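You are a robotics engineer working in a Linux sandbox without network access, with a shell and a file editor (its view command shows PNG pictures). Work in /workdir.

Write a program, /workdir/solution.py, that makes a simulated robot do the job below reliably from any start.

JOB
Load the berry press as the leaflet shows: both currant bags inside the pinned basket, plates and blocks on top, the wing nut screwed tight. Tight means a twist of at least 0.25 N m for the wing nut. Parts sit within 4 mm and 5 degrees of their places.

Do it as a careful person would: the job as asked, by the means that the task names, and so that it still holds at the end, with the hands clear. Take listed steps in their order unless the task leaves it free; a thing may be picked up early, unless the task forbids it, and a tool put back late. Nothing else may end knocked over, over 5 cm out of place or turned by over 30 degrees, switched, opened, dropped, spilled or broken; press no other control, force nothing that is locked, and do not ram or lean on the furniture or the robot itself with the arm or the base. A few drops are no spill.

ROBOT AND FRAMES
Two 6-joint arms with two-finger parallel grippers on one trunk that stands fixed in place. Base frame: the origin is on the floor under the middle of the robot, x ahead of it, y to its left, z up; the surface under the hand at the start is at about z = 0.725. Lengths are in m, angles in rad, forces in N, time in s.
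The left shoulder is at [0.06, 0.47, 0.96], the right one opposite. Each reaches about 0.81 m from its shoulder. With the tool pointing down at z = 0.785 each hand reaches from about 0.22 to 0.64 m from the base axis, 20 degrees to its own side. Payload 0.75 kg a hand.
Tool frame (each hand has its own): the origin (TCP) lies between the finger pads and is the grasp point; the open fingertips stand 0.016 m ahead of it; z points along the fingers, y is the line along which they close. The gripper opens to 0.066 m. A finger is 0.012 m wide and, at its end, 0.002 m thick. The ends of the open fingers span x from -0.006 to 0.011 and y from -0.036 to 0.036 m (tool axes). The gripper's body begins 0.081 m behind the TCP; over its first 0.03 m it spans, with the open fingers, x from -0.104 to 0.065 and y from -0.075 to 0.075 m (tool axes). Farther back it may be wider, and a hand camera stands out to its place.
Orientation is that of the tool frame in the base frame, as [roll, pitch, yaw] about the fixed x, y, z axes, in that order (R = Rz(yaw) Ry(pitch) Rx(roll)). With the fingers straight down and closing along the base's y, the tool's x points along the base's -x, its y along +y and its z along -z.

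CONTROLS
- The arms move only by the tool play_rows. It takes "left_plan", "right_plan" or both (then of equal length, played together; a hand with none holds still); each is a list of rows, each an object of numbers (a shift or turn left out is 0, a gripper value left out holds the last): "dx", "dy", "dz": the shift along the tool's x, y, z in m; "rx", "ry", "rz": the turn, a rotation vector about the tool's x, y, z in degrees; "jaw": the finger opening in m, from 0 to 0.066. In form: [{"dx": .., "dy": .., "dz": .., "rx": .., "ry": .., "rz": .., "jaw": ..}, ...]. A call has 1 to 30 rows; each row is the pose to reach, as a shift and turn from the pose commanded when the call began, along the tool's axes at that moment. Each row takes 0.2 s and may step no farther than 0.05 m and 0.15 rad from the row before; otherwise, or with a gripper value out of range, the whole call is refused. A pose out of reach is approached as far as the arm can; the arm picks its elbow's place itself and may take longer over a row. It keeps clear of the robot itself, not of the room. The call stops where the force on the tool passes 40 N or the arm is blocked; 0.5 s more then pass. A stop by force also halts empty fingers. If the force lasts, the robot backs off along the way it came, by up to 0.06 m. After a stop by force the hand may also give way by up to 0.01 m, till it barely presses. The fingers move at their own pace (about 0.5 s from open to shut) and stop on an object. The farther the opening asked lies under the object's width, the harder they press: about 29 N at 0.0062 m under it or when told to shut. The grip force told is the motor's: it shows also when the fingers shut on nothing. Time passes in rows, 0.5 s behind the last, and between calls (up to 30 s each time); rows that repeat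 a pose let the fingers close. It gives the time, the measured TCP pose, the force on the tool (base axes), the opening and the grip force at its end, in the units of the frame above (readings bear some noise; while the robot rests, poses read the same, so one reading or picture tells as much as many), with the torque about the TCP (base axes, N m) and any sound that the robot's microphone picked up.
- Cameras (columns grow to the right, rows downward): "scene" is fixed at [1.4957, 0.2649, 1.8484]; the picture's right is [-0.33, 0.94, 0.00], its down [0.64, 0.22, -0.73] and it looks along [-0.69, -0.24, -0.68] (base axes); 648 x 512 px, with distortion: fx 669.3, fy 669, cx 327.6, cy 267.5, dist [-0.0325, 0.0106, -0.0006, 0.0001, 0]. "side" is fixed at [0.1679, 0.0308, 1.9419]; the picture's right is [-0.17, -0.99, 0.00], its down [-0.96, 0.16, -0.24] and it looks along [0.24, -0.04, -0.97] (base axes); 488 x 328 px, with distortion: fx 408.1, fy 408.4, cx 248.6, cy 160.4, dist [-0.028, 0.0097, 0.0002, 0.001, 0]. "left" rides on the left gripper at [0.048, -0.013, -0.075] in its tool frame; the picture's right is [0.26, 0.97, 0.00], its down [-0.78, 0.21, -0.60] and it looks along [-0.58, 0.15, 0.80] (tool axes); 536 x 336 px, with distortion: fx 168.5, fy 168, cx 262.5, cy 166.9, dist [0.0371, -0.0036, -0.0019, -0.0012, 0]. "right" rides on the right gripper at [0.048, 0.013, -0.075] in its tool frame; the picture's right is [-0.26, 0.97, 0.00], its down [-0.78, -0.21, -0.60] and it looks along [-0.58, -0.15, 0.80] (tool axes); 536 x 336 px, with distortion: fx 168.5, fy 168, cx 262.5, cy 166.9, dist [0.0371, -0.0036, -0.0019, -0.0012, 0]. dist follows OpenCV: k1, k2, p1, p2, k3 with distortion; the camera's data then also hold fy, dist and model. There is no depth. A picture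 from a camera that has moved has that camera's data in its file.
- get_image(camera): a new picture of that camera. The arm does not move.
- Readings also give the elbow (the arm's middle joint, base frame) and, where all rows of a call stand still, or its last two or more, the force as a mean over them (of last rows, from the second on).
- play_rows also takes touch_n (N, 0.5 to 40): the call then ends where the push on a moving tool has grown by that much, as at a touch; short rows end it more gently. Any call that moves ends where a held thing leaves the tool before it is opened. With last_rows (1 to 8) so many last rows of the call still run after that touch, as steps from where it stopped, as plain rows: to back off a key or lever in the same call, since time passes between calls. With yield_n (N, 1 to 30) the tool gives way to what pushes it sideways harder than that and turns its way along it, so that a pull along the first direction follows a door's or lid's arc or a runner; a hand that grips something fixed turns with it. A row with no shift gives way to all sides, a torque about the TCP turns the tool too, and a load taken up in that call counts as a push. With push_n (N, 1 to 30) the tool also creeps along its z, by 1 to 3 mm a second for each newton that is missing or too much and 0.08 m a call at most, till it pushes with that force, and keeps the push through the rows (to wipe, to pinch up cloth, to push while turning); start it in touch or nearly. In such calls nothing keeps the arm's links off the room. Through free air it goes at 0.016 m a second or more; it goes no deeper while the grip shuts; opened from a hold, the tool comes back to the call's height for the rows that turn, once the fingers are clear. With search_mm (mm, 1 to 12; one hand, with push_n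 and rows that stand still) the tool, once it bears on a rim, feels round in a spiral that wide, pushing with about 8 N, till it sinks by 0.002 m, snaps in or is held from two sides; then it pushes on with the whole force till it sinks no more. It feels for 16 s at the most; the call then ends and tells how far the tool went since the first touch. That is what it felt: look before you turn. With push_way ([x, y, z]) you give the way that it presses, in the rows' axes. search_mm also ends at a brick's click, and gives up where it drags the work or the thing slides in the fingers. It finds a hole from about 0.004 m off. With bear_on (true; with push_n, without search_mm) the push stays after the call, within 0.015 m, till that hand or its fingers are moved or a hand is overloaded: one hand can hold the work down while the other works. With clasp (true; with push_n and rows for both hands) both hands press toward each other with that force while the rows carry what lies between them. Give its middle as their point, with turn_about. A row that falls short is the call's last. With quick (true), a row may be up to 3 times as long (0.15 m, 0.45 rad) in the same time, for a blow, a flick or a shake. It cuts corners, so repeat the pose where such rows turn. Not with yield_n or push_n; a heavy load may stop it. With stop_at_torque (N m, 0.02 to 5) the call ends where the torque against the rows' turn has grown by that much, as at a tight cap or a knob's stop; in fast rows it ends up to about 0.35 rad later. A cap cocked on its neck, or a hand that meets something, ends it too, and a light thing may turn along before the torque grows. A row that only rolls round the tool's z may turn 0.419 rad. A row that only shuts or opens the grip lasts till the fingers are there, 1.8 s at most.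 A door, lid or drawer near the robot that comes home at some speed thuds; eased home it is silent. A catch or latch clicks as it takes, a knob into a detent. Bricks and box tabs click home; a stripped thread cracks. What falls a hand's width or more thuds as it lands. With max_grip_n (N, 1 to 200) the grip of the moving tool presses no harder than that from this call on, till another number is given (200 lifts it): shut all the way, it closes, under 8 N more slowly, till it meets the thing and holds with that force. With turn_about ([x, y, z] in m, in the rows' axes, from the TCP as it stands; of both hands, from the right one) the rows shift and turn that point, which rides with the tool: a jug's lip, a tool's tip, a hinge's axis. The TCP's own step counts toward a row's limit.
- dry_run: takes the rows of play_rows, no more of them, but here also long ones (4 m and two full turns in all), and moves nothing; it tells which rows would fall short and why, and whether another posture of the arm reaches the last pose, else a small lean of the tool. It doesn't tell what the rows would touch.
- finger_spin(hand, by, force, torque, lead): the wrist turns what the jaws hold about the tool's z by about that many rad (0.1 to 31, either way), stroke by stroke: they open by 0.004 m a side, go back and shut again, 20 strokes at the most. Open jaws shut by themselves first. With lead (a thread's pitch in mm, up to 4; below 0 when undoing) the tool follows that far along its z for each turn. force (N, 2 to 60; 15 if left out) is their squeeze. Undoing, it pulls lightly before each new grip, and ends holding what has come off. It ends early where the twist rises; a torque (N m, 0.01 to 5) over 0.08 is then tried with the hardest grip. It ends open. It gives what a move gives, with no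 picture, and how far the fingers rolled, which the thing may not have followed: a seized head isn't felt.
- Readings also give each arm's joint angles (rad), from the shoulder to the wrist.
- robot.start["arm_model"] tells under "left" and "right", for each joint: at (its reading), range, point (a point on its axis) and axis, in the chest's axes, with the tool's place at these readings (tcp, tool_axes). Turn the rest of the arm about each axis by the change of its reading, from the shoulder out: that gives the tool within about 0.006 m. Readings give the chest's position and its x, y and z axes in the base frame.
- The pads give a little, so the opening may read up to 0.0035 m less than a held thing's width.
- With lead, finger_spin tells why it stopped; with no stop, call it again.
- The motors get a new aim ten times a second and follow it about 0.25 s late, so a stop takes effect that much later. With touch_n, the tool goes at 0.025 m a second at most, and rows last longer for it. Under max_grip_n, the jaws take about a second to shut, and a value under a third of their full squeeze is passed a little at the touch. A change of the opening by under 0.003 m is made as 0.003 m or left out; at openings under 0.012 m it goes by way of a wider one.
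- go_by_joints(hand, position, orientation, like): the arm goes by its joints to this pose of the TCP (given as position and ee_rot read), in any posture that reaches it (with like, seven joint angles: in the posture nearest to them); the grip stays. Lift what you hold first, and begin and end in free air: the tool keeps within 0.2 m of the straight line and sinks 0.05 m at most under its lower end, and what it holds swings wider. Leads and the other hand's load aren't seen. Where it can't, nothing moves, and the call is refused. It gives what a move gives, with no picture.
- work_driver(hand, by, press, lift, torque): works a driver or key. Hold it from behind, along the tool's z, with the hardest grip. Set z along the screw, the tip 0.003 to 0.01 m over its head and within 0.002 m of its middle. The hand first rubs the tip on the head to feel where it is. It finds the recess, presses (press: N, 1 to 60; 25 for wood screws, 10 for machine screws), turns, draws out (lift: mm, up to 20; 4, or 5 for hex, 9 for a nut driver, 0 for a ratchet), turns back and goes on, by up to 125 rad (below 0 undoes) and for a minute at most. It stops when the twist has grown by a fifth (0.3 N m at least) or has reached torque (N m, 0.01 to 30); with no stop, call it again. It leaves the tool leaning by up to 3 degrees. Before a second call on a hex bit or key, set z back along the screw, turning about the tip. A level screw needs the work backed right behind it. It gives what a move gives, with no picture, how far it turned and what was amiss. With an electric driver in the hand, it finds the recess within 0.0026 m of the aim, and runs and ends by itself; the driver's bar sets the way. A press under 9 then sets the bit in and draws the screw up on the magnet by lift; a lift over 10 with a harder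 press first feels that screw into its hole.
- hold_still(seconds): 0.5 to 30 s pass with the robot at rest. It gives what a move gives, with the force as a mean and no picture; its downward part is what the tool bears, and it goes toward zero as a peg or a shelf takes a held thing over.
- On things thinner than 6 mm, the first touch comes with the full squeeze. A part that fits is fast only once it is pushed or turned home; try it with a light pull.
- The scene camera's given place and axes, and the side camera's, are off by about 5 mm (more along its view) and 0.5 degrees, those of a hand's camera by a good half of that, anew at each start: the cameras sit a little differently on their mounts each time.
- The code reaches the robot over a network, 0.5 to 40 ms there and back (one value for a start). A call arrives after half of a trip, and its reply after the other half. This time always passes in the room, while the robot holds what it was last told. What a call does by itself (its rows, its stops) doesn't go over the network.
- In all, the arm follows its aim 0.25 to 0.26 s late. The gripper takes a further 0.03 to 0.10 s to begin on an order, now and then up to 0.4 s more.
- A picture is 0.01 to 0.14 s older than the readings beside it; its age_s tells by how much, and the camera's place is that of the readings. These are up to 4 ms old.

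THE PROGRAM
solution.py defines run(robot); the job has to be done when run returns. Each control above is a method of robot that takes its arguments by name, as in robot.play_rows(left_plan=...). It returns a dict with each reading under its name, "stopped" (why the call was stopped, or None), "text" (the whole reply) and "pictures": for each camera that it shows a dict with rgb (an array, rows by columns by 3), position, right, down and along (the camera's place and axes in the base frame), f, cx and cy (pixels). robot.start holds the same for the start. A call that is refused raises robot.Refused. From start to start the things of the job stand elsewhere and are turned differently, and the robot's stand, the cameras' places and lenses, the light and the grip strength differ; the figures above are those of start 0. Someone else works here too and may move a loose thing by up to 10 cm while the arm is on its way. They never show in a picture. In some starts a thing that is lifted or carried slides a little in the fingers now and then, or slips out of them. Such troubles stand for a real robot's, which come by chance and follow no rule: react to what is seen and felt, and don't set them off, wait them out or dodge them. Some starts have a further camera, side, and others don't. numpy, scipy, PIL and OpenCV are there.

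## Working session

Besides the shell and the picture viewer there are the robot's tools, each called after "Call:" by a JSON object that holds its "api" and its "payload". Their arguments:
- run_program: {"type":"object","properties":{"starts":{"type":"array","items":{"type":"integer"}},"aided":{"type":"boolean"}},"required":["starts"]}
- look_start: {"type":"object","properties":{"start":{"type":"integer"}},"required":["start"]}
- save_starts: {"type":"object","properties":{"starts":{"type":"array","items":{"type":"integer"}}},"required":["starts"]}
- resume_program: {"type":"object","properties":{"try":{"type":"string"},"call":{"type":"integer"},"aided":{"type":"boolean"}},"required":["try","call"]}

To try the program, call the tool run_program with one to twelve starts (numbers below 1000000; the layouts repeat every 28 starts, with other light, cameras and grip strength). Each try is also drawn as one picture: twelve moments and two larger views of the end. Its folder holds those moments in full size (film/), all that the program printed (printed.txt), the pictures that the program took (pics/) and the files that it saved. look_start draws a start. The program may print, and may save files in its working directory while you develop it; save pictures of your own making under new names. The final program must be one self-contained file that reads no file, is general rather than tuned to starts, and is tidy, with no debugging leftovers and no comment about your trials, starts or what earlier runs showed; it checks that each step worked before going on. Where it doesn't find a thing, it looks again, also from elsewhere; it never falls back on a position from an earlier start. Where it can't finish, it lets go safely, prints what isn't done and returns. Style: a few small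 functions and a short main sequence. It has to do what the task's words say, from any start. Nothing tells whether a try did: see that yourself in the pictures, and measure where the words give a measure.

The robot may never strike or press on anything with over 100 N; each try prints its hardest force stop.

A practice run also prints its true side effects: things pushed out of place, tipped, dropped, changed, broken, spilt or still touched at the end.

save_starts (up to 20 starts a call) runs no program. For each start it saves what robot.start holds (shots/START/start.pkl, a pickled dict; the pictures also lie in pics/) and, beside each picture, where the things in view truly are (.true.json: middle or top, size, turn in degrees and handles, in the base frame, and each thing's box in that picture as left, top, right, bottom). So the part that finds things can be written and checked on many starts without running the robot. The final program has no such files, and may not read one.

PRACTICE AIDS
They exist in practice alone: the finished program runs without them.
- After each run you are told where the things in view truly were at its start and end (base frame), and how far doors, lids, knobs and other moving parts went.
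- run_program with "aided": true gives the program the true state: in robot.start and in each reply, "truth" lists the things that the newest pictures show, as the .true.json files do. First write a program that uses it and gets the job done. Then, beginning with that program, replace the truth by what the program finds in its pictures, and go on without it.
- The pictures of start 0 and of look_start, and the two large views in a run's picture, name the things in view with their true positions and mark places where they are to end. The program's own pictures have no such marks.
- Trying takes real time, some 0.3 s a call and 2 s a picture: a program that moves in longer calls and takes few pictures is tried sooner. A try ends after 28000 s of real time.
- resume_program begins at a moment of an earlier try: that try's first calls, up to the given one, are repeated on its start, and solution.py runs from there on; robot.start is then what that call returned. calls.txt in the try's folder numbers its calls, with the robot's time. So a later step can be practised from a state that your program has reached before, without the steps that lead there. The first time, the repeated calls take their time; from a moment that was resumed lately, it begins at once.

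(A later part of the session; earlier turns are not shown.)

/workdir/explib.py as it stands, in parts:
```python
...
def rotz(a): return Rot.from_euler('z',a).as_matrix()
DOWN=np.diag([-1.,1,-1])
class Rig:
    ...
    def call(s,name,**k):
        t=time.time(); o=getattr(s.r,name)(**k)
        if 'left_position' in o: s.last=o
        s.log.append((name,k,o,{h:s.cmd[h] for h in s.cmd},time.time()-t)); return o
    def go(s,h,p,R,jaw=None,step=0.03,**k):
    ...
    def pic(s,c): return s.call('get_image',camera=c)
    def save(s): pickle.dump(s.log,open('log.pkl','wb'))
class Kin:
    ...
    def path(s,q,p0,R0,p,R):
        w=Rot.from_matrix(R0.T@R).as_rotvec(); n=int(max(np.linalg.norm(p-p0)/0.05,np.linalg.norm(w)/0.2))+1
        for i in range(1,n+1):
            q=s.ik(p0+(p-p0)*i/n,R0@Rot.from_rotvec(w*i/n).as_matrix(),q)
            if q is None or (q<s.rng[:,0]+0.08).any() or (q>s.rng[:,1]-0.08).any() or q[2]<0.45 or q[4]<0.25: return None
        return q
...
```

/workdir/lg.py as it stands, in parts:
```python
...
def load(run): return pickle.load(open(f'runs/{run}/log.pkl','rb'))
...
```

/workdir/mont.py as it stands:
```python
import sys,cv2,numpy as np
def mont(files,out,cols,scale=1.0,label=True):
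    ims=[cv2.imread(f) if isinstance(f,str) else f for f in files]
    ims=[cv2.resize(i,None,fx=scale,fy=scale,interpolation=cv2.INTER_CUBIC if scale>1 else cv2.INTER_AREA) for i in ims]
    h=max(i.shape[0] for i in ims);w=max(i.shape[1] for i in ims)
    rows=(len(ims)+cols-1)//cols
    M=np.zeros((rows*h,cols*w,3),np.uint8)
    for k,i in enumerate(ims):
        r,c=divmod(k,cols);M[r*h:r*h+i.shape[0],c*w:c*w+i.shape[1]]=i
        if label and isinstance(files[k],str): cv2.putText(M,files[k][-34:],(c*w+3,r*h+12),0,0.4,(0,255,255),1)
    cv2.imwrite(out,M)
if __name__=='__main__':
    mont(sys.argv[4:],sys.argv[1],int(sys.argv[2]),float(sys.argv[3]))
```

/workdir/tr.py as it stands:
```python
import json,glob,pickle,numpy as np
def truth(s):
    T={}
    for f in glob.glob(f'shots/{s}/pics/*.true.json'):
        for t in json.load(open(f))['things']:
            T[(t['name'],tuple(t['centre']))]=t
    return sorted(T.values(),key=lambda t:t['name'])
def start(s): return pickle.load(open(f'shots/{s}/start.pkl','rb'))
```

View /workdir/v/a.png

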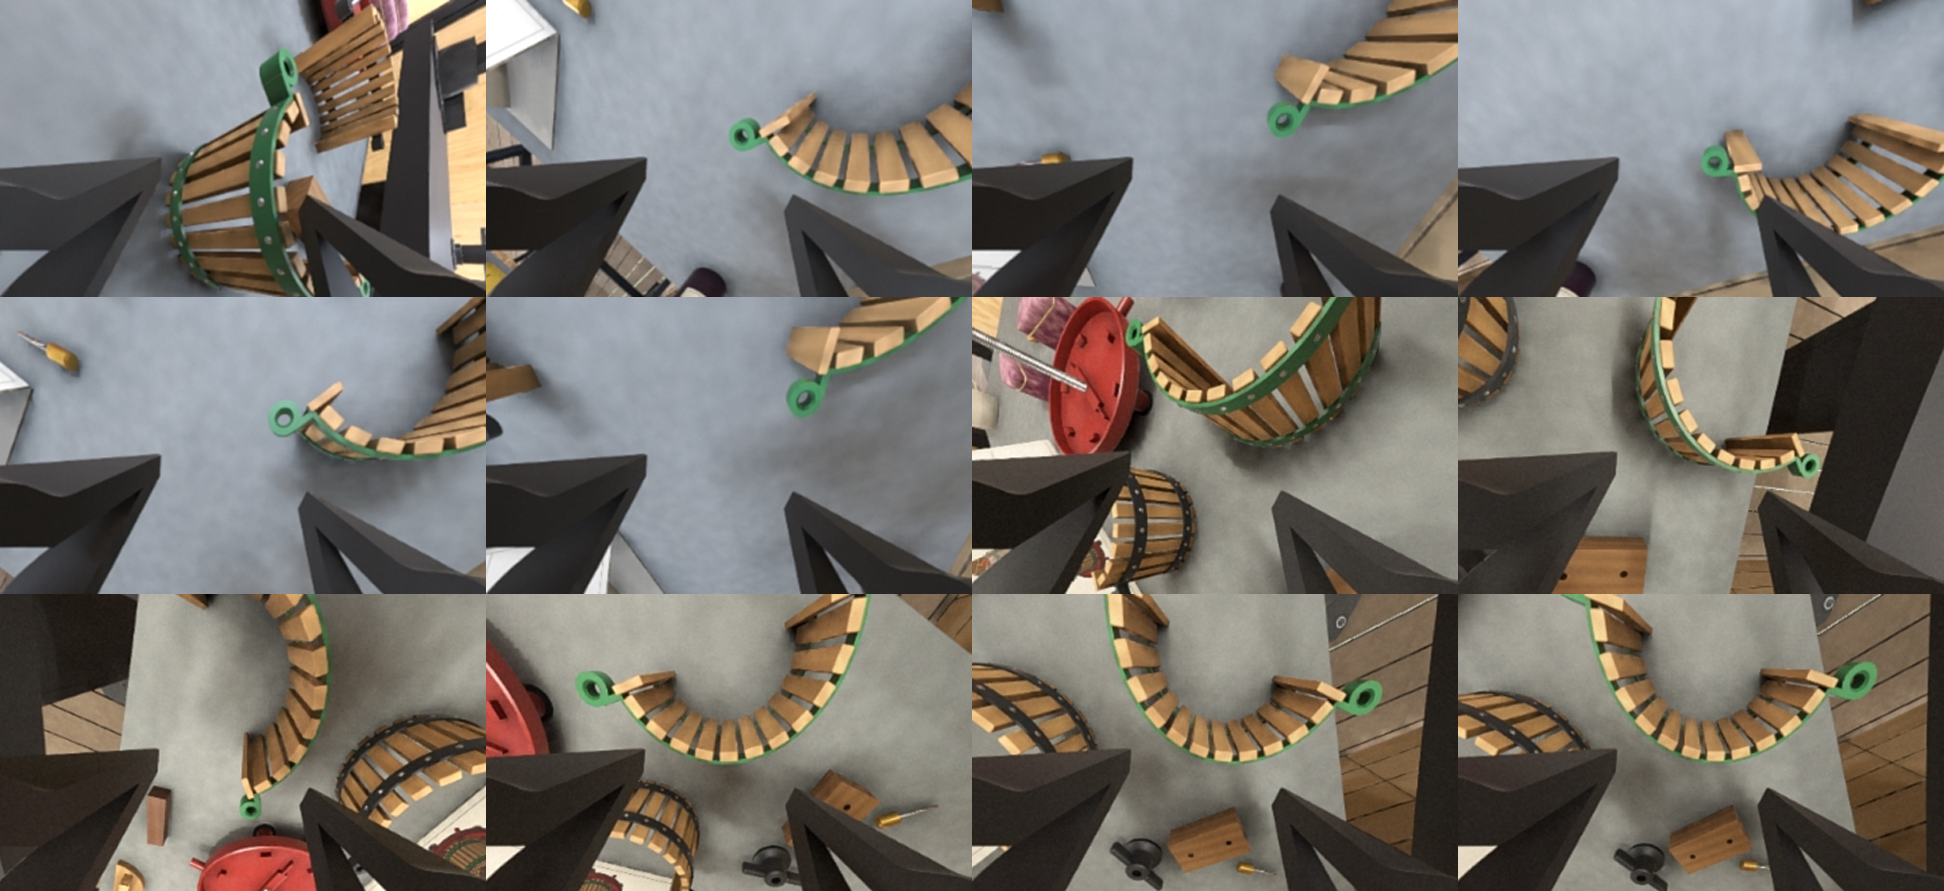

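View /workdir/v/b.png

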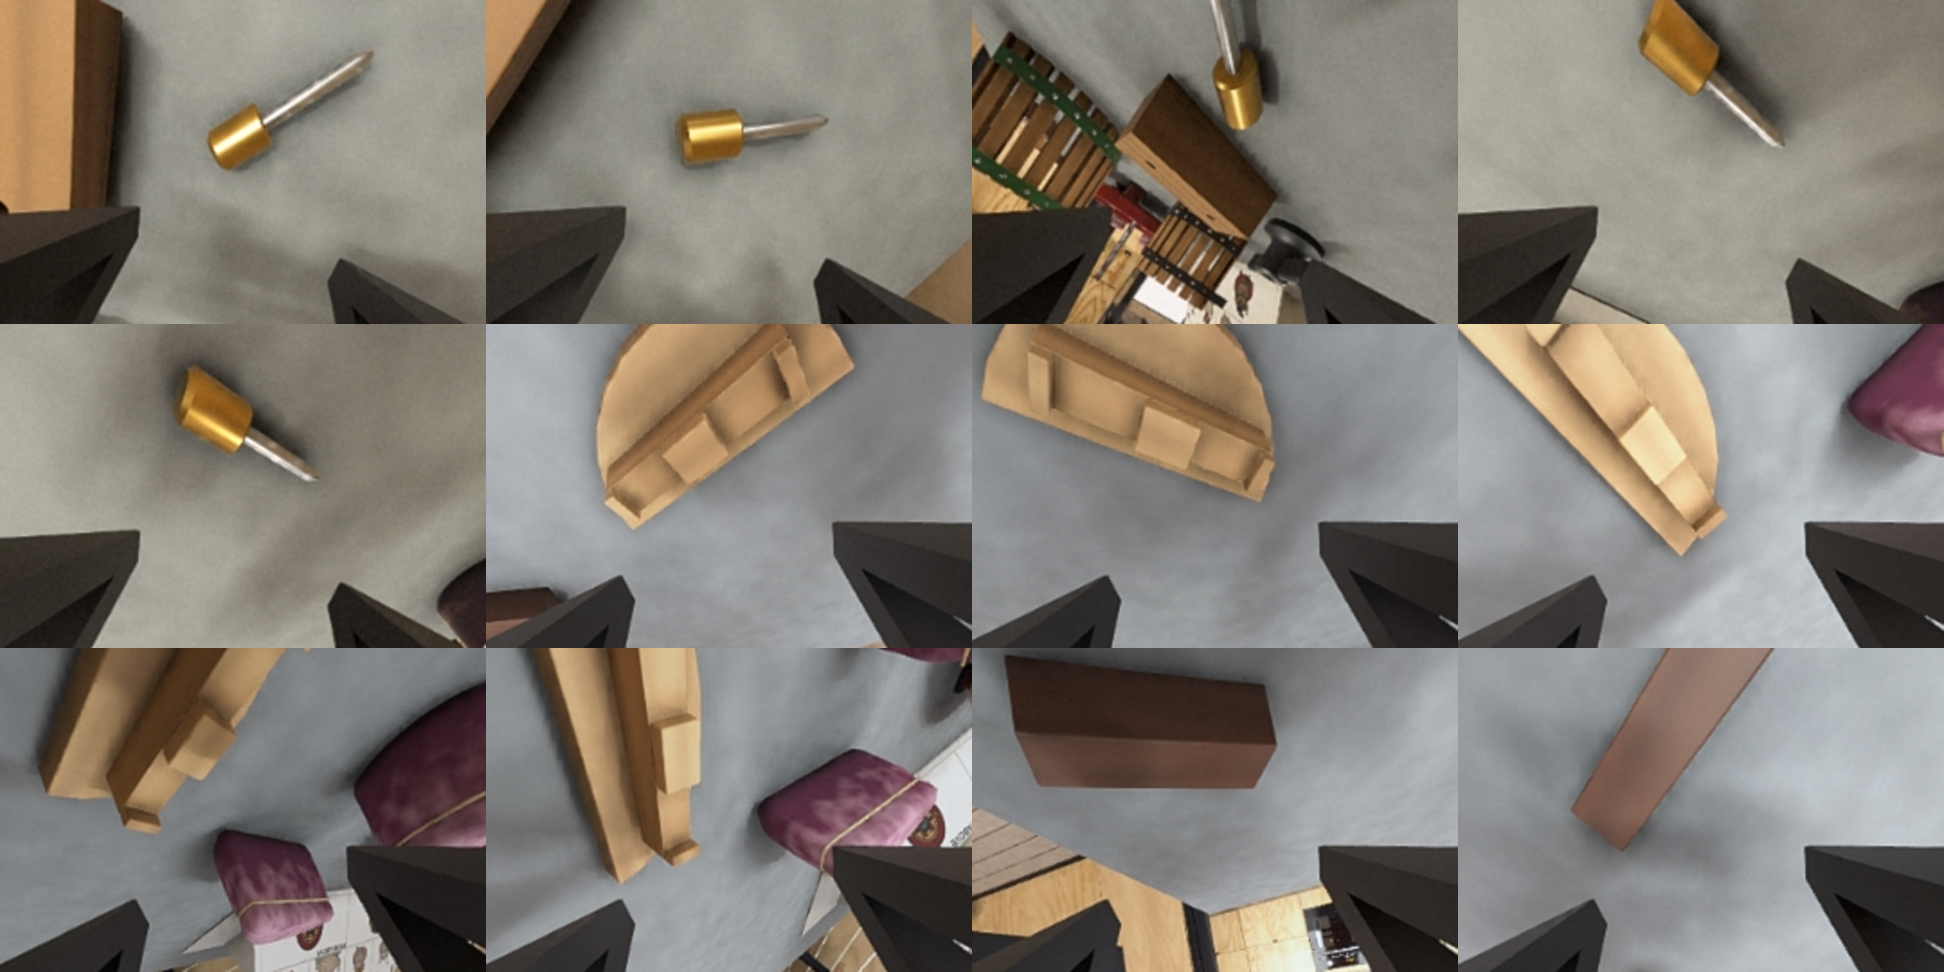

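```bash
cd /workdir; cat explib.py > solution.py; cat >> solution.py <<'E'
def run(robot):
    g=Rig(robot); T=robot.start['truth']
    c=np.array([t for t in T if t['name']=='berry press'][0]['centre']); h='right'
    g.go('left',[0.33,0.42,1.03],DOWN)
    az=np.arctan2(c[1]+0.47,c[0]-0.06)
    R=rotz(az)@Rot.from_euler('y',-50,degrees=True).as_matrix()@DOWN
    p=np.r_[c[:2],0.865]
    g.go(h,p-R[:,2]*0.08+[0,0,0.02],R); g.pic(h)
    g.go(h,p+R[:,2]*0.008,R); g.pic(h)
    def show(s):
        o=g.call('hold_still',seconds=0.5); print(s,o['right_position'],o['right_wrist_force'],o['right_width'],o['right_grasp_force'],np.round(g.cmd[h][0],4))
    show('at')
    g.go(h,*g.cmd[h],jaw=0.0); show('shut'); g.pic(h)
    p=g.cmd[h][0]
    for dz in (0.02,0.04,0.06,0.08,0.06,0.04):
        g.go(h,p+[0,0,dz],R); show(dz); print([t for t in g.pic('scene')['truth'] if t['name']=='berry press'])
    d=np.array([0.43,-0.04,0])-np.r_[c[:2],0]
    g.go(h,p+d+[0,0,0.06],R,step=0.015); g.go(h,p+d,R,step=0.01); show('down')
    g.go(h,*g.cmd[h],jaw=0.066); g.go(h,p+d-R[:,2]*0.1+[0,0,0.03],R); g.pic('scene')
    g.save()
E
```

```text
(no output)
```

Call:
{"api": "run_program", "payload": {"starts": [8], "aided": true}}

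```text
start 8: the program ran to its end; ended at 28 s after 33 calls; force stops 0; side effects: none; picture: runs/007_start8/film.png
truly, at the start (base frame, m): berry press middle [0.516, -0.039, 0.812], turned -92.0 degrees; black-banded basket half middle [0.579, 0.175, 0.775], turned -90.0 degrees; green-banded basket half middle [0.418, 0.195, 0.775], turned -87.0 degrees; currant bag middle [0.619, -0.214, 0.761], turned -144.0 degrees; pressing plate middle [0.533, -0.441, 0.742], turned 169.0 degrees; pressing block middle [0.403, -0.216, 0.737], turned 15.0 degrees; locking pin middle [0.312, 0.369, 0.733], turned 161.0 degrees; currant bag middle [0.38, -0.4, 0.761], turned -143.0 degrees; pressing plate middle [0.494, -0.308, 0.742], turned -70.0 degrees; pressing block middle [0.341, -0.138, 0.737], turned -174.0 degrees; locking pin middle [0.635, 0.326, 0.733], turned 1.0 degrees; wing nut middle [0.662, 0.437, 0.745], turned 46.0 degrees; pin holder middle [0.44, 0.335, 0.742], turned 0.0 degrees
truly, at the end (base frame, m): berry press middle [0.415, -0.034, 0.812], turned -53.0 degrees; black-banded basket half middle [0.579, 0.175, 0.775], turned -90.0 degrees; green-banded basket half middle [0.418, 0.195, 0.775], turned -87.0 degrees; currant bag middle [0.619, -0.214, 0.761], turned -144.0 degrees; pressing plate middle [0.533, -0.441, 0.742], turned 169.0 degrees; pressing block middle [0.403, -0.216, 0.737], turned 15.0 degrees; locking pin middle [0.312, 0.369, 0.733], turned 161.0 degrees; currant bag middle [0.38, -0.4, 0.761], turned -143.0 degrees; pressing plate middle [0.494, -0.308, 0.742], turned -70.0 degrees; pressing block middle [0.341, -0.138, 0.737], turned -174.0 degrees; locking pin middle [0.635, 0.326, 0.733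], turned 1.0 degrees; wing nut middle [0.662, 0.437, 0.745], turned 46.0 degrees; pin holder middle [0.44, 0.335, 0.742], turned 0.0 degrees
at [0.5183, -0.0364, 0.8617] [-7.3, -6.6, 2.9] 0.0661 0.0 [ 0.5205 -0.0348  0.8599]
shut [0.5242, -0.0416, 0.8622] [-8.3, -12.7, 4.1] 0.0115 20.0 [ 0.5205 -0.0348  0.8599]
0.02 [0.5238, -0.0419, 0.8625] [4.8, 0.4, -8.2] 0.0115 19.8 [ 0.5205 -0.0348  0.8799]
[{'name': 'berry press', 'centre': [0.516, -0.039, 0.812], 'size': [0.2, 0.219, 0.175], 'yaw': -92.0, 'tilt': 0, 'foot_top_z': [0.725, 0.9]}]
0.04 [0.518, -0.0405, 0.8624] [7.5, 7.3, -13.9] 0.0115 20.1 [ 0.5205 -0.0348  0.8999]
[{'name': 'berry press', 'centre': [0.511, -0.038, 0.812], 'size': [0.2, 0.219, 0.175], 'yaw': -89.0, 'tilt': 0, 'foot_top_z': [0.725, 0.9]}]
0.06 [0.5149, -0.0398, 0.863] [11.4, 12.0, -20.0] 0.0115 20.0 [ 0.5205 -0.0348  0.9199]
[{'name': 'berry press', 'centre': [0.507, -0.037, 0.812], 'size': [0.2, 0.219, 0.175], 'yaw': -87.0, 'tilt': 0, 'foot_top_z': [0.725, 0.9]}]
0.08 [0.5119, -0.0396, 0.8635] [13.6, 15.3, -24.4] 0.0115 19.7 [ 0.5205 -0.0348  0.9399]
[{'name': 'berry press', 'centre': [0.504, -0.037, 0.812], 'size': [0.2, 0.219, 0.175], 'yaw': -85.0, 'tilt': 0, 'foot_top_z': [0.725, 0.9]}]
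0.06 [0.5118, -0.0387, 0.8633] [10.9, 12.5, -15.7] 0.0115 19.7 [ 0.5205 -0.0348  0.9199]
[{'name': 'berry press', 'centre': [0.504, -0.037, 0.812], 'size': [0.2, 0.219, 0.175], 'yaw': -85.0, 'tilt': 0, 'foot_top_z': [0.725, 0.9]}]
0.04 [0.5117, -0.0369, 0.8634] [3.3, 6.9, -10.2] 0.0115 20.1 [ 0.5205 -0.0348  0.8999]
[{'name': 'berry press', 'centre': [0.504, -0.035, 0.812], 'size': [0.2, 0.219, 0.175], 'yaw': -87.0, 'tilt': 0, 'foot_top_z': [0.725, 0.9]}]
down [0.4317, -0.0284, 0.8748] [-4.9, -2.7, 10.4] 0.0115 20.3 [ 0.4345 -0.0358  0.8599]
```

Call:
{"api": "save_starts", "payload": {"starts": [28,29,30,31,32,33,49,77,56,84]}}

```text
shots/28: start.pkl, pics/000_scene.true.json, pics/000_right.true.json, pics/000_left.true.json, pics/000_side.true.json
shots/29: start.pkl, pics/000_scene.true.json, pics/000_right.true.json, pics/000_left.true.json, pics/000_side.true.json
shots/30: start.pkl, pics/000_scene.true.json, pics/000_right.true.json, pics/000_left.true.json, pics/000_side.true.json
shots/31: start.pkl, pics/000_scene.true.json, pics/000_right.true.json, pics/000_left.true.json, pics/000_side.true.json
shots/32: start.pkl, pics/000_scene.true.json, pics/000_right.true.json, pics/000_left.true.json, pics/000_side.true.json
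shots/33: start.pkl, pics/000_scene.true.json, pics/000_right.true.json, pics/000_left.true.json, pics/000_side.true.json
shots/49: start.pkl, pics/000_scene.true.json, pics/000_right.true.json, pics/000_left.true.json, pics/000_side.true.json
shots/77: start.pkl, pics/000_scene.true.json, pics/000_right.true.json, pics/000_left.true.json, pics/000_side.true.json
shots/56: start.pkl, pics/000_scene.true.json, pics/000_right.true.json, pics/000_left.true.json, pics/000_side.true.json
shots/84: start.pkl, pics/000_scene.true.json, pics/000_right.true.json, pics/000_left.true.json, pics/000_side.true.json
```

```bash
cd /workdir; python3 -c "
from tr import *
for s in (0,28,56,84,1,29,2,30,21,49,77):
    d=start(s)
    print(s,np.round(d['pictures']['scene']['position'],2),list(d['pictures']),d['left_position'],' '.join(f\"{t['name'].replace('pressing ','').replace('currant ','').replace('locking ','')[:5]}({t['centre'][0]:.3f},{t['centre'][1]:.3f},{t['yaw']:.0f})\" for t in truth(s) if t['name'][:5] in('berry','pin h','locki','green')))
"
cat > top.py <<'E'
import numpy as np,cv2
from tr import *
from mont import mont
def proj(p,X):
    c=(X-p['position'])@np.array([p['right'],p['down'],p['along']]).T
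    x=c[...,0]/c[...,2];y=c[...,1]/c[...,2];r=x*x+y*y;k1,k2,p1,p2,_=p['dist'];d=1+k1*r+k2*r*r
    return p['cx']+p['f']*(x*d+2*p1*x*y+p2*(r+2*x*x)),p['cy']+p['fy']*(y*d+2*p2*x*y+p1*(r+2*y*y))
def top(p,z=0.725,res=0.003):
    xs=np.arange(1.05,0.05,-res);ys=np.arange(0.75,-0.75,-res)
    X=np.stack([*np.meshgrid(xs,ys,indexing='ij'),np.full((len(xs),len(ys)),z)],-1)
    u,v=proj(p,X); im=cv2.remap(p['rgb'][...,::-1].copy(),u.astype('f4'),v.astype('f4'),1)
    for x in(0.2,0.3,0.4): cv2.line(im,(0,int((1.05-x)/res)),(999,int((1.05-x)/res)),(0,255,255),1)
    for y in(-.47,.47): cv2.circle(im,(int((0.75-y)/res),int((1.05-0.06)/res)),int(0.58/res),(0,255,0),1)
    return im
E
python3 -c "
from top import *
L=[0,1,10,14,15,16,19,21,23,24,11,20]
ims=[top(start(s)['pictures']['side']) for s in L]
for s,i in zip(L,ims): cv2.putText(i,str(s),(5,20),0,0.7,(0,0,255),2)
mont(ims,'v/a.png',4)
"
```

```text
0 [1.5  0.26 1.85] ['scene', 'right', 'left', 'side'] [0.286, 0.0501, 1.0413] berry(0.550,-0.100,-90) green(0.483,0.110,81) pin(0.384,0.198,11) pin(0.596,0.251,90) pin h(0.490,0.285,0)
28 [-0.05 -1.08  2.32] ['scene', 'right', 'left', 'side'] [0.354, 0.0126, 0.9846] berry(0.551,-0.100,-90) green(0.483,0.110,81) pin(0.384,0.198,11) pin(0.596,0.251,90) pin h(0.490,0.285,0)
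56 [1.11 0.56 1.53] ['scene', 'right', 'left', 'side'] [0.2884, 0.0368, 1.0562] berry(0.550,-0.100,-90) green(0.483,0.110,81) pin(0.384,0.198,11) pin(0.596,0.251,90)
84 [-0.04 -0.76  2.03] ['scene', 'right', 'left', 'side'] [0.3477, 0.0674, 0.9822] berry(0.550,-0.100,-90) green(0.483,0.110,81) pin(0.384,0.198,11) pin(0.596,0.251,90) pin h(0.490,0.285,0)
1 [ 1.04 -0.25  1.61] ['scene', 'right', 'left', 'side'] [0.3518, 0.0357, 0.9617] berry(0.434,-0.083,-102) green(0.503,0.314,-22) pin(0.217,0.237,141) pin(0.593,0.104,-169) pin h(0.340,0.285,0)
29 [ 0.94 -0.08  1.73] ['scene', 'right', 'left', 'side'] [0.3487, 0.0608, 1.0077] berry(0.434,-0.083,-102) green(0.503,0.314,-22) pin(0.217,0.238,141) pin(0.593,0.104,-169) pin h(0.340,0.285,0)
2 [1.25 0.1  1.59] ['scene', 'right', 'left', 'side'] [0.3522, 0.0297, 0.9603] berry(0.555,-0.106,-98) green(0.435,0.124,87) pin(0.472,0.379,-77) pin(0.619,0.192,110) pin h(0.440,0.285,0)
30 [0.89 0.43 1.71] ['scene', 'right', 'left', 'side'] [0.3512, 0.0393, 0.96] berry(0.555,-0.106,-98) green(0.435,0.124,87) pin(0.472,0.379,-77) pin(0.619,0.192,110) pin h(0.440,0.285,0)
21 [-0.32  0.37  1.41] ['scene', 'right', 'left', 'side'] [0.3515, 0.0414, 0.9919] berry(0.397,-0.037,-88) green(0.436,0.196,-9) pin(0.359,0.119,-90) pin(0.317,0.316,-155) pin h(0.278,0.356,-23)
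49 [ 0.99 -0.42  1.52] ['scene', 'right', 'left', 'side'] [0.3534, -0.0004, 0.9596] berry(0.397,-0.037,-88) green(0.436,0.196,-9) pin(0.359,0.119,-90) pin(0.317,0.316,-155) pin h(0.278,0.356,-23)
77 [ 0.94 -0.03  1.65] ['scene', 'right', 'left', 'side'] [0.3499, 0.0517, 0.9606] berry(0.397,-0.037,-88) green(0.436,0.196,-9) pin(0.359,0.119,-90) pin(0.317,0.316,-155) pin h(0.278,0.356,-23)
```

View /workdir/v/a.png

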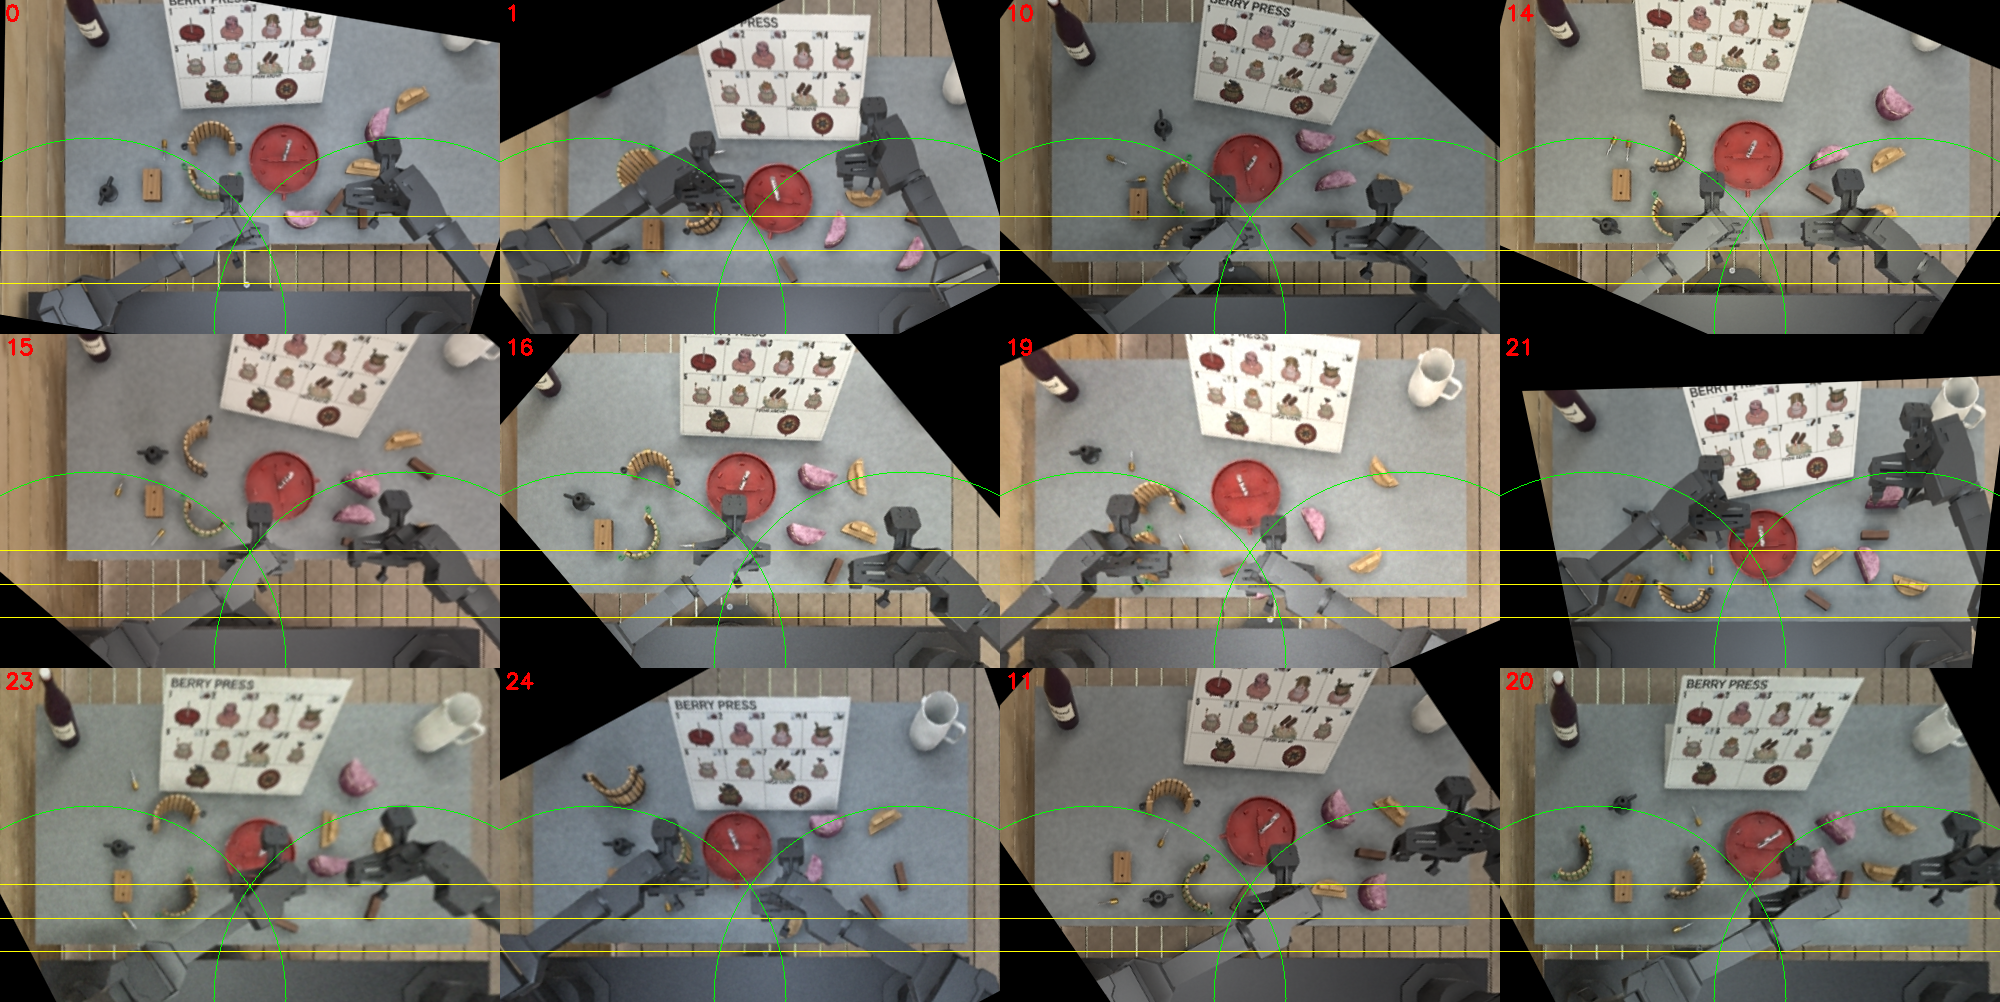

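```bash
cd /workdir; mkdir -p dev; cat > dev/vis0.py <<'E'
import numpy as np, cv2
from scipy.spatial.transform import Rotation as Rot
TABLE=0.725
def pose(p=(0,0,0),R=None):
    T=np.eye(4); T[:3,3]=p
    if R is not None: T[:3,:3]=R
    return T
def rot(v): return cv2.Rodrigues(np.array(v,float))[0]
def flat(x,y,yaw,z=TABLE): return pose((x,y,z),rot((0,0,yaw)))
def apply(T,P): return P@T[:3,:3].T+T[:3,3]
inv=np.linalg.inv
def nudge(T,d): return pose(T[:3,3]+d[:3],rot(d[3:])@T[:3,:3])
def gap(A,B): return np.r_[A[:3,3]-B[:3,3],Rot.from_matrix(A[:3,:3]@B[:3,:3].T).as_rotvec()]
def loft(rings,close=True):
    r=np.array(rings,float); n=np.roll(r,-1,1)
    q=np.stack([r[:-1],n[:-1],n[1:],r[1:]],2)
    return (q if close else q[:,:-1]).reshape(-1,4,3)
def lathe(profile,n=24,arc=None):
    a=np.linspace(0,2*np.pi,n,endpoint=False) if arc is None else np.linspace(*arc,n)
    return loft([np.c_[r*np.cos(a),r*np.sin(a),z+0*a] for r,z in profile],arc is None)
def prism(outline,levels):
    o=np.array(outline,float); c=o.mean(0)
    lv=[(0,levels[0][1]),*levels,(0,levels[-1][1])]
    return loft([np.c_[c+(o-c)*s,np.full(len(o),z)] for s,z in lv])
def box(x0,x1,y0,y1,z0,z1):
    a,b=[np.array([(x0,y0,z),(x1,y0,z),(x1,y1,z),(x0,y1,z)]) for z in(z0,z1)]
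    return np.concatenate([loft([a,b]),[a[::-1],b]])
def rod(r,z0,z1,n=16): return lathe([(0,z0),(r,z0),(r,z1),(0,z1)],n)
def turn(q,deg): return q@rot((0,0,np.radians(deg))).T
COL=dict(table=(1,1,1),red=(1.25,.48,.42),steel=(1.4,1.4,1.35),wood=(1.5,1.15,.72),dark=(.95,.66,.56),holder=(1.25,.85,.52),
 brass=(1.25,.85,.3),black=(.45,.43,.43),green=(.5,.9,.55),bag=(1.15,.68,.9),finger=(.3,.29,.28),void=(.1,.1,.1))
def feat(rgb):
    l=np.log(np.asarray(rgb,'f4')+0.08)
    return l@np.float32([[.2,.9,.5],[.2,-.9,.5],[.2,0,-1]])
class Mesh:
    def __init__(s,parts,topo=None):
        s.q=np.concatenate([q for m,q in parts])*1e-3
        s.mat=np.concatenate([[list(COL).index(m)]*len(q) for m,q in parts])
        n=np.cross(s.q[:,2]-s.q[:,0],s.q[:,3]-s.q[:,1]); s.n=n/(np.linalg.norm(n,axis=1)[:,None]+1e-15)
        if topo is not None: s.e=topo.e; s.crease=topo.crease
        else:
            seen={}; key=np.round(s.q*1e5+.01).astype(int); part=np.repeat(np.arange(len(parts)),[len(q) for m,q in parts])
            for f in range(len(s.q)):
                for k in range(4):
                    a,b=tuple(key[f,k]),tuple(key[f,(k+1)%4])
                    if a!=b: seen.setdefault((part[f],min(a,b),max(a,b)),[f,k,f])[2]=f
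            e=np.array(list(seen.values())); c=(s.n[e[:,0]]*s.n[e[:,2]]).sum(1); lone=e[:,0]==e[:,2]
            s.e=e[(c<.9999)|lone]; s.crease=((c<.8)|lone)[(c<.9999)|lone]
        s.a=s.q[s.e[:,0],s.e[:,1]]; s.b=s.q[s.e[:,0],(s.e[:,1]+1)%4]
class View:
    def __init__(s,pic):
        rgb=pic['rgb']; s.h,s.w=rgb.shape[:2]
        s.K=np.array([[pic['f'],0,pic['cx']],[0,pic['fy'],pic['cy']],[0,0,1]])
        s.rgb=cv2.undistort(rgb,s.K,np.array(pic['dist']))
        s.valid=cv2.erode((cv2.undistort(np.full((s.h,s.w),255,'u1'),s.K,np.array(pic['dist']))>254).astype('u1'),np.ones((5,5)),borderValue=0)>0
        s.T=pose(pic['position'],Rot.from_matrix(np.c_[pic['right'],pic['down'],pic['along']]).as_matrix()); s.T0=s.T.copy()
        f=s.rgb.reshape(-1,3)[::7].astype('f4'); m=f.mean(1); g=(np.abs(f-m[:,None]).max(1)<.16*m)&(m>75)&(m<200)
        s.grey=np.median(f[g],0)
        s.f=cv2.GaussianBlur(feat(s.rgb/s.grey),(0,0),.7)
    def px(s,c):
        return c[...,:2]/np.maximum(c[...,2:],1e-4)*s.K[[0,1],[0,1]]+s.K[:2,2]
def raster(v,quads):
    uv=v.px(quads); n=np.cross(quads[:,2]-quads[:,0],quads[:,3]-quads[:,1]); d=(n*quads[:,0]).sum(1)
    y0=np.ceil(uv[...,1].min(1)).clip(0,v.h).astype(int); y1=np.ceil(uv[...,1].max(1)).clip(0,v.h).astype(int)
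    rows=(y1-y0)*((d<0)&(quads[...,2].min(1)>.004))
    f=np.repeat(np.arange(len(quads)),rows); y=np.arange(len(f))-np.repeat(np.cumsum(rows)-rows-y0,rows)
    a=uv[f]; b=np.roll(a,-1,1); t=(y[:,None]-a[...,1])/(b[...,1]-a[...,1]+1e-9); x=a[...,0]+t*(b[...,0]-a[...,0]); hit=(t>=0)&(t<=1)
    x0=np.ceil(np.where(hit,x,1e9).min(1).clip(0,v.w)).astype(int); x1=np.ceil(np.where(hit,x,-1).max(1).clip(0,v.w)).astype(int)
    cols=np.maximum(x1-x0,0); plane=(n[f]/d[f,None])@inv(v.K)
    x=np.arange(cols.sum())-np.repeat(np.cumsum(cols)-cols-x0,cols)
    near=np.repeat(plane[:,0],cols)*x+np.repeat(plane[:,1]*y+plane[:,2],cols)
    buf=np.zeros(v.h*v.w,np.int64)
    np.maximum.at(buf,np.repeat(y*v.w,cols)+x,(near*1e6).astype(np.int64)<<16|np.repeat(f+1,cols))
    buf=buf.reshape(v.h,v.w)
    return buf&0xffff,(buf>>16)*1e-6
def look(img,uv):
    sh=uv.shape[:-1]; m=uv.reshape(sh[0],-1,2).astype('f4')
    return cv2.remap(img,m,None,cv2.INTER_LINEAR,borderMode=cv2.BORDER_REPLICATE).reshape(*sh,-1)
def samples(v,bodies,want,spacing=4):
    C=inv(v.T); ids,near=raster(v,np.concatenate([apply(C@T,m.q) for m,T in bodies]))
    up=np.concatenate([m.n@T[2,:3] for m,T in bodies]); mat=np.concatenate([[0]]+[m.mat for m,T in bodies])
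    col=feat(np.array(list(COL.values()))[mat]*np.r_[1,.62+.38*up.clip(-.4,1)][:,None])
    free=v.valid&(cv2.dilate((mat==list(COL).index('finger'))[ids].astype('u1'),np.ones((9,9)))==0)
    far=cv2.erode(near.astype('f4'),np.ones((3,3))); out=[]
    for k in want:
        m,T=bodies[k]; M=C@T; eye=inv(M)[:3,3]; front=((eye-m.q[:,0])*m.n).sum(1)>0
        f0,f1=front[m.e[:,0]],front[m.e[:,2]]; A,B=apply(M,m.a),apply(M,m.b)
        e=np.flatnonzero(((f0!=f1)|(m.crease&f0))&(A[:,2]>.01)&(B[:,2]>.01))
        d=v.px(B[e])-v.px(A[e]); L=np.linalg.norm(d,axis=1).clip(1e-6,600); cum=np.r_[0,np.cumsum(L)]
        at=np.arange(spacing/2,cum[-1],spacing); j=np.searchsorted(cum,at)-1; t=((at-cum[j])/L[j])[:,None]; e=e[j]
        c=A[e]+t*(B[e]-A[e]); uv=v.px(c); n=d[j][:,::-1]*[1,-1]/L[j,None]
        def cell(p): return np.rint(p[:,1]).clip(0,v.h-1).astype(int),np.rint(p[:,0]).clip(0,v.w-1).astype(int)
        dc=col[ids[cell(uv+1.3*n)]]-col[ids[cell(uv-1.3*n)]]; mag=np.linalg.norm(dc,axis=1)
        ok=free[cell(uv)]&(far[cell(uv)]*(c[:,2]-.0015)<1)&(mag>.08)
        out.append(dict(e=e[ok],t=t[ok],X=(m.a[e]+t*(m.b[e]-m.a[e]))[ok],n=n[ok],dc=dc[ok]/mag[ok,None],uv=uv[ok],mag=mag[ok]))
    return out
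def respond(v,s,R):
    off=np.arange(-R-1,R+2.); tan=s['n'][:,::-1]*[1,-1]
    p=s['uv'][:,None]+off[:,None]*s['n'][:,None]
    f=(look(v.f,p)+look(v.f,p+1.3*tan[:,None])+look(v.f,p-1.3*tan[:,None]))/3
    g=f[:,2:]-f[:,:-2]; r=(g*s['dc'][:,None]).sum(2).clip(0); return r*r/(np.linalg.norm(g,axis=2)+1e-3)
def peaks(v,s,R):
    r=respond(v,s,R+1); a,b,c=r[:,:-2],r[:,1:-1],r[:,2:]; off=np.arange(-R,R+1.)
    pk=(b>=a)&(b>c); d=off+np.where(pk,.5*(a-c)/(a-2*b+c-1e-9),0)
    return d,pk*b*b/(b*b+(.3*s['mag'][:,None])**2+.03**2)
def jac(v,T,X,n):
    W=apply(T,X); c=apply(inv(v.T),W); g=n*v.K[[0,1],[0,1]]/c[:,2:]
    g=np.c_[g,-(g*c[:,:2]).sum(1)/c[:,2]]@v.T[:3,:3].T
    return np.c_[g,np.cross(W-T[:3,3],g)],-np.c_[g,np.cross(W-v.T[:3,3],g)],v.px(c)
def soft(d,w,cur,sig):
    k=w*np.exp(-.5*((d-cur[:,None])/sig)**2); z=k.sum(1)
    return (k*d).sum(1)/(z+1e-9),z/(z+.15)
def fitcam(v,bodies,want,sched=((14,(7,5,3.5)),(8,(3,2,1.5)),(3,(1.2,1,.8))),prior=(.03,.1)):
    P=np.diag(1/np.repeat(prior,3)**2)
    for R,sigs in sched:
        S=[(bodies[k][1],s) for k,s in zip(want,samples(v,bodies,want)) if len(s['e'])]
        if not S: return 0
        pk=[peaks(v,s,R) for T,s in S]
        for sig in np.repeat(sigs,3):
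            H=P.copy(); b=-P@gap(v.T,v.T0); tot=[]
            for (T,s),(d,w) in zip(S,pk):
                _,J,uv=jac(v,T,s['X'],s['n']); cur=((uv-s['uv'])*s['n']).sum(1); m,z=soft(d,w,cur,sig); tot.append(z); z=z/sig**2/4
                H+=(J.T*z)@J; b+=J.T@(z*(m-cur))
            v.T=nudge(v.T,np.linalg.solve(H,b))
    v.H=H; v.n=sum(map(len,tot))
    return np.concatenate(tot).mean()
def draw(v,bodies,want,z=3,crop=None):
    im=cv2.resize(v.rgb[...,::-1],None,fx=z,fy=z,interpolation=cv2.INTER_CUBIC); U=[]
    for s in samples(v,bodies,want,2):
        for u in s['uv']: cv2.circle(im,tuple(int(x) for x in (u+.5)*z-.5+.5),1 if z>2.5 else 0,(0,255,0),-1)
        U+=list(s['uv'])
    if crop and U:
        c=(np.min(U,0)+np.max(U,0))/2*z; x,y=[int(np.clip(c[i]-crop[i]/2,0,im.shape[1-i]-crop[i])) for i in(0,1)]; im=im[y:y+crop[1],x:x+crop[0]]
    return im
E
cat > dev/models0.py <<'E'
from vis0 import *
import json,os
P=dict(press=dict(R=100,Ri=96,zb=27,zf=35,zr=48,l0=66,l1=71,lw=6,lh=8,rl=40,rw=5,rh=5,nl=60,nw=1,nh=5,sr=6,sz=40,so=5),
 black=dict(ri=56,ro=62,w=6.5,a0=12,h=100,rb=64,b0=10,b1=22,b2=74,b3=86,ex=75.5,er=10,eh=4.5,e0=74,e1=86,f0=44,f1=60,g0=2,g1=6),
 green=dict(ri=56,ro=62,w=6.5,a0=12,h=100,rb=64,b0=10,b1=22,b2=87,b3=99,ex=75.5,er=10,eh=4.5,e0=87,e1=100,f0=44,f1=60,g0=2,g1=6),
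 plate=dict(R=55,y0=7,t=10,cl=42,c0=18,c1=32,ch=28,bl=9,e0=37,top=34),
 bag=dict(R=54,y0=9,h=72,s0=.9,s1=.9,z0=8,z1=64,cr=1),
 block=dict(w=11,l=40,h=24),
 pin=dict(r=8,h0=42,h1=62,sr=3,tz=6,tr=1,ch=2),
 nut=dict(R=27,z0=4,r1=16,z1=12,r2=15,z2=37,r3=13,top=39,hole=6.5,wl=46,ww=4,w0=20,w1=38),
 holder=dict(l=45,w=25,h=34))
if os.path.exists('/workdir/dev/params.json'):
    for k,v in json.load(open('/workdir/dev/params.json')).items(): P[k].update({a:b for a,b in v.items() if a in P[k]})
def press(R,Ri,zb,zf,zr,l0,l1,lw,lh,rl,rw,rh,nl,nw,nh,sr,sz,so):
    return [('red',lathe([(0,zb),(R,zb),(R,zr),(Ri,zr),(Ri,zf),(0,zf)],60)),*[('red',turn(box(l0,l1,-lw,lw,zf,zf+lh),a)) for a in range(30,360,60)],
      ('red',box(-rl,rl,-rw,rw,zf,zf+rh)),('red',box(-nl,nl,-nw,nw,zf,zf+nh-.01)),('steel',rod(sr,zf,175)),('red',rod(so,R-2,119)@rot((np.pi/2,0,0)).T+[0,0,sz])]
def half(mat,ri,ro,w,a0,h,rb,b0,b1,b2,b3,ex,er,eh,e0,e1,f0,f1,g0,g1):
    p=[('wood',turn(box(ri,ro,-w,w,0,h),a)) for a in np.linspace(a0,180-a0,10)]
    p+=[(mat,lathe([(rb-1.5,a),(rb,a),(rb,b),(rb-1.5,b),(rb-1.5,a)],25,(.03,np.pi-.03))) for a,b in((b0,b1),(b2,b3))]
    p+=[(mat,lathe([(eh,e0),(er,e0),(er,e1),(eh,e1),(eh,e0)],16)+[x,0,0]) for x in(-ex,ex)]
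    return p+[('wood',box(f0,f1,g0,g1,0,h-.01)),('wood',box(-f1,-f0,g0,g1,0,h-.01))]
def segment(R,y0,n=25):
    a=np.arcsin(y0/R); a=np.linspace(a,np.pi-a,n); return np.c_[R*np.cos(a),R*np.sin(a)]
def plate(R,y0,t,cl,c0,c1,ch,bl,e0,top):
    return [('wood',prism(segment(R,y0),[(1,0),(1,t)])),('wood',box(-cl,cl,c0,c1,t,ch)),('wood',box(-bl,bl,c0,c1,ch,top)),('wood',box(e0,cl,c0,c1,ch,top)),('wood',box(-cl,-e0,c0,c1,ch,top))]
def bag(R,y0,h,s0,s1,z0,z1,cr):
    return [('bag',prism(segment(R,y0),[(s0,0),(1,z0),(1,z1),(s1,h)]))]
def block(w,l,h): return [('dark',box(-w,w,-l,l,0,h))]
def pin(r,h0,h1,sr,tz,tr,ch): return [('brass',lathe([(0,h0),(r,h0),(r,h1-ch),(r-ch,h1),(0,h1)],16)),('steel',lathe([(0,0),(tr,0),(sr,tz),(sr,h0)],12))]
def nut(R,z0,r1,z1,r2,z2,r3,top,hole,wl,ww,w0,w1):
    return [('black',lathe([(0,0),(R,0),(R,z0),(r1,z1),(r2,z2),(r3,top),(hole,top)],32)),('void',lathe([(hole,top),(hole,5),(0,5)],16)),('black',box(r3,wl,-ww,ww,w0,w1)),('black',box(-wl,-r3,-ww,ww,w0,w1))]
def holder(l,w,h): return [('holder',box(-l,l,-w,w,0,h))]
B=dict(press=press,black=lambda **k:half('black',**k),green=lambda **k:half('green',**k),plate=plate,bag=bag,block=block,pin=pin,nut=nut,holder=holder)
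M={k:Mesh(B[k](**P[k])) for k in B}
NAME={'berry press':'press','black-banded basket half':'black','green-banded basket half':'green','currant bag':'bag','pressing plate':'plate','pressing block':'block','locking pin':'pin','wing nut':'nut','pin holder':'holder'}
OFF=dict(press=-.0095,black=.027,green=.027,plate=.031,bag=.0315)
def true_pose(t):
    k=NAME[t['name']]; T=flat(*t['centre'][:2],np.radians(t['yaw']),t['foot_top_z'][0])
    if k=='pin': return flat(*t['centre'][:2],np.radians(t['yaw']),t['centre'][2])@pose(R=rot((np.radians(t['tilt']),0,0)))@pose((0,0,-.031))
    return T@pose((0,-OFF.get(k,0),0))
E
cat > dev/t1.py <<'E'
import sys; sys.path[:0]=['/workdir','/workdir/dev']
from models0 import *; from tr import *; from mont import mont
ims=[]
for s in(5,12):
    v=View(start(s)['pictures']['scene']); b=[(M[NAME[t['name']]],true_pose(t)) for t in truth(s) if t['name'] in NAME]
    print(fitcam(v,b,range(len(b)),prior=(.01,.02)),gap(v.T,v.T0).round(4))
    ims.append(draw(v,b,range(len(b)),2.6)[260:,400:1380])
mont(ims,'v/a.png',2)
E
time python3 dev/t1.py
```

```text
0.4770901405359679 [ 0.0003  0.0057  0.0014 -0.0025 -0.0016 -0.0101]
0.5141540977073055 [-0.0025  0.004  -0.0054 -0.0005 -0.0064 -0.0091]
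real	0m1.070s
user	0m1.023s
sys	0m0.093s
```

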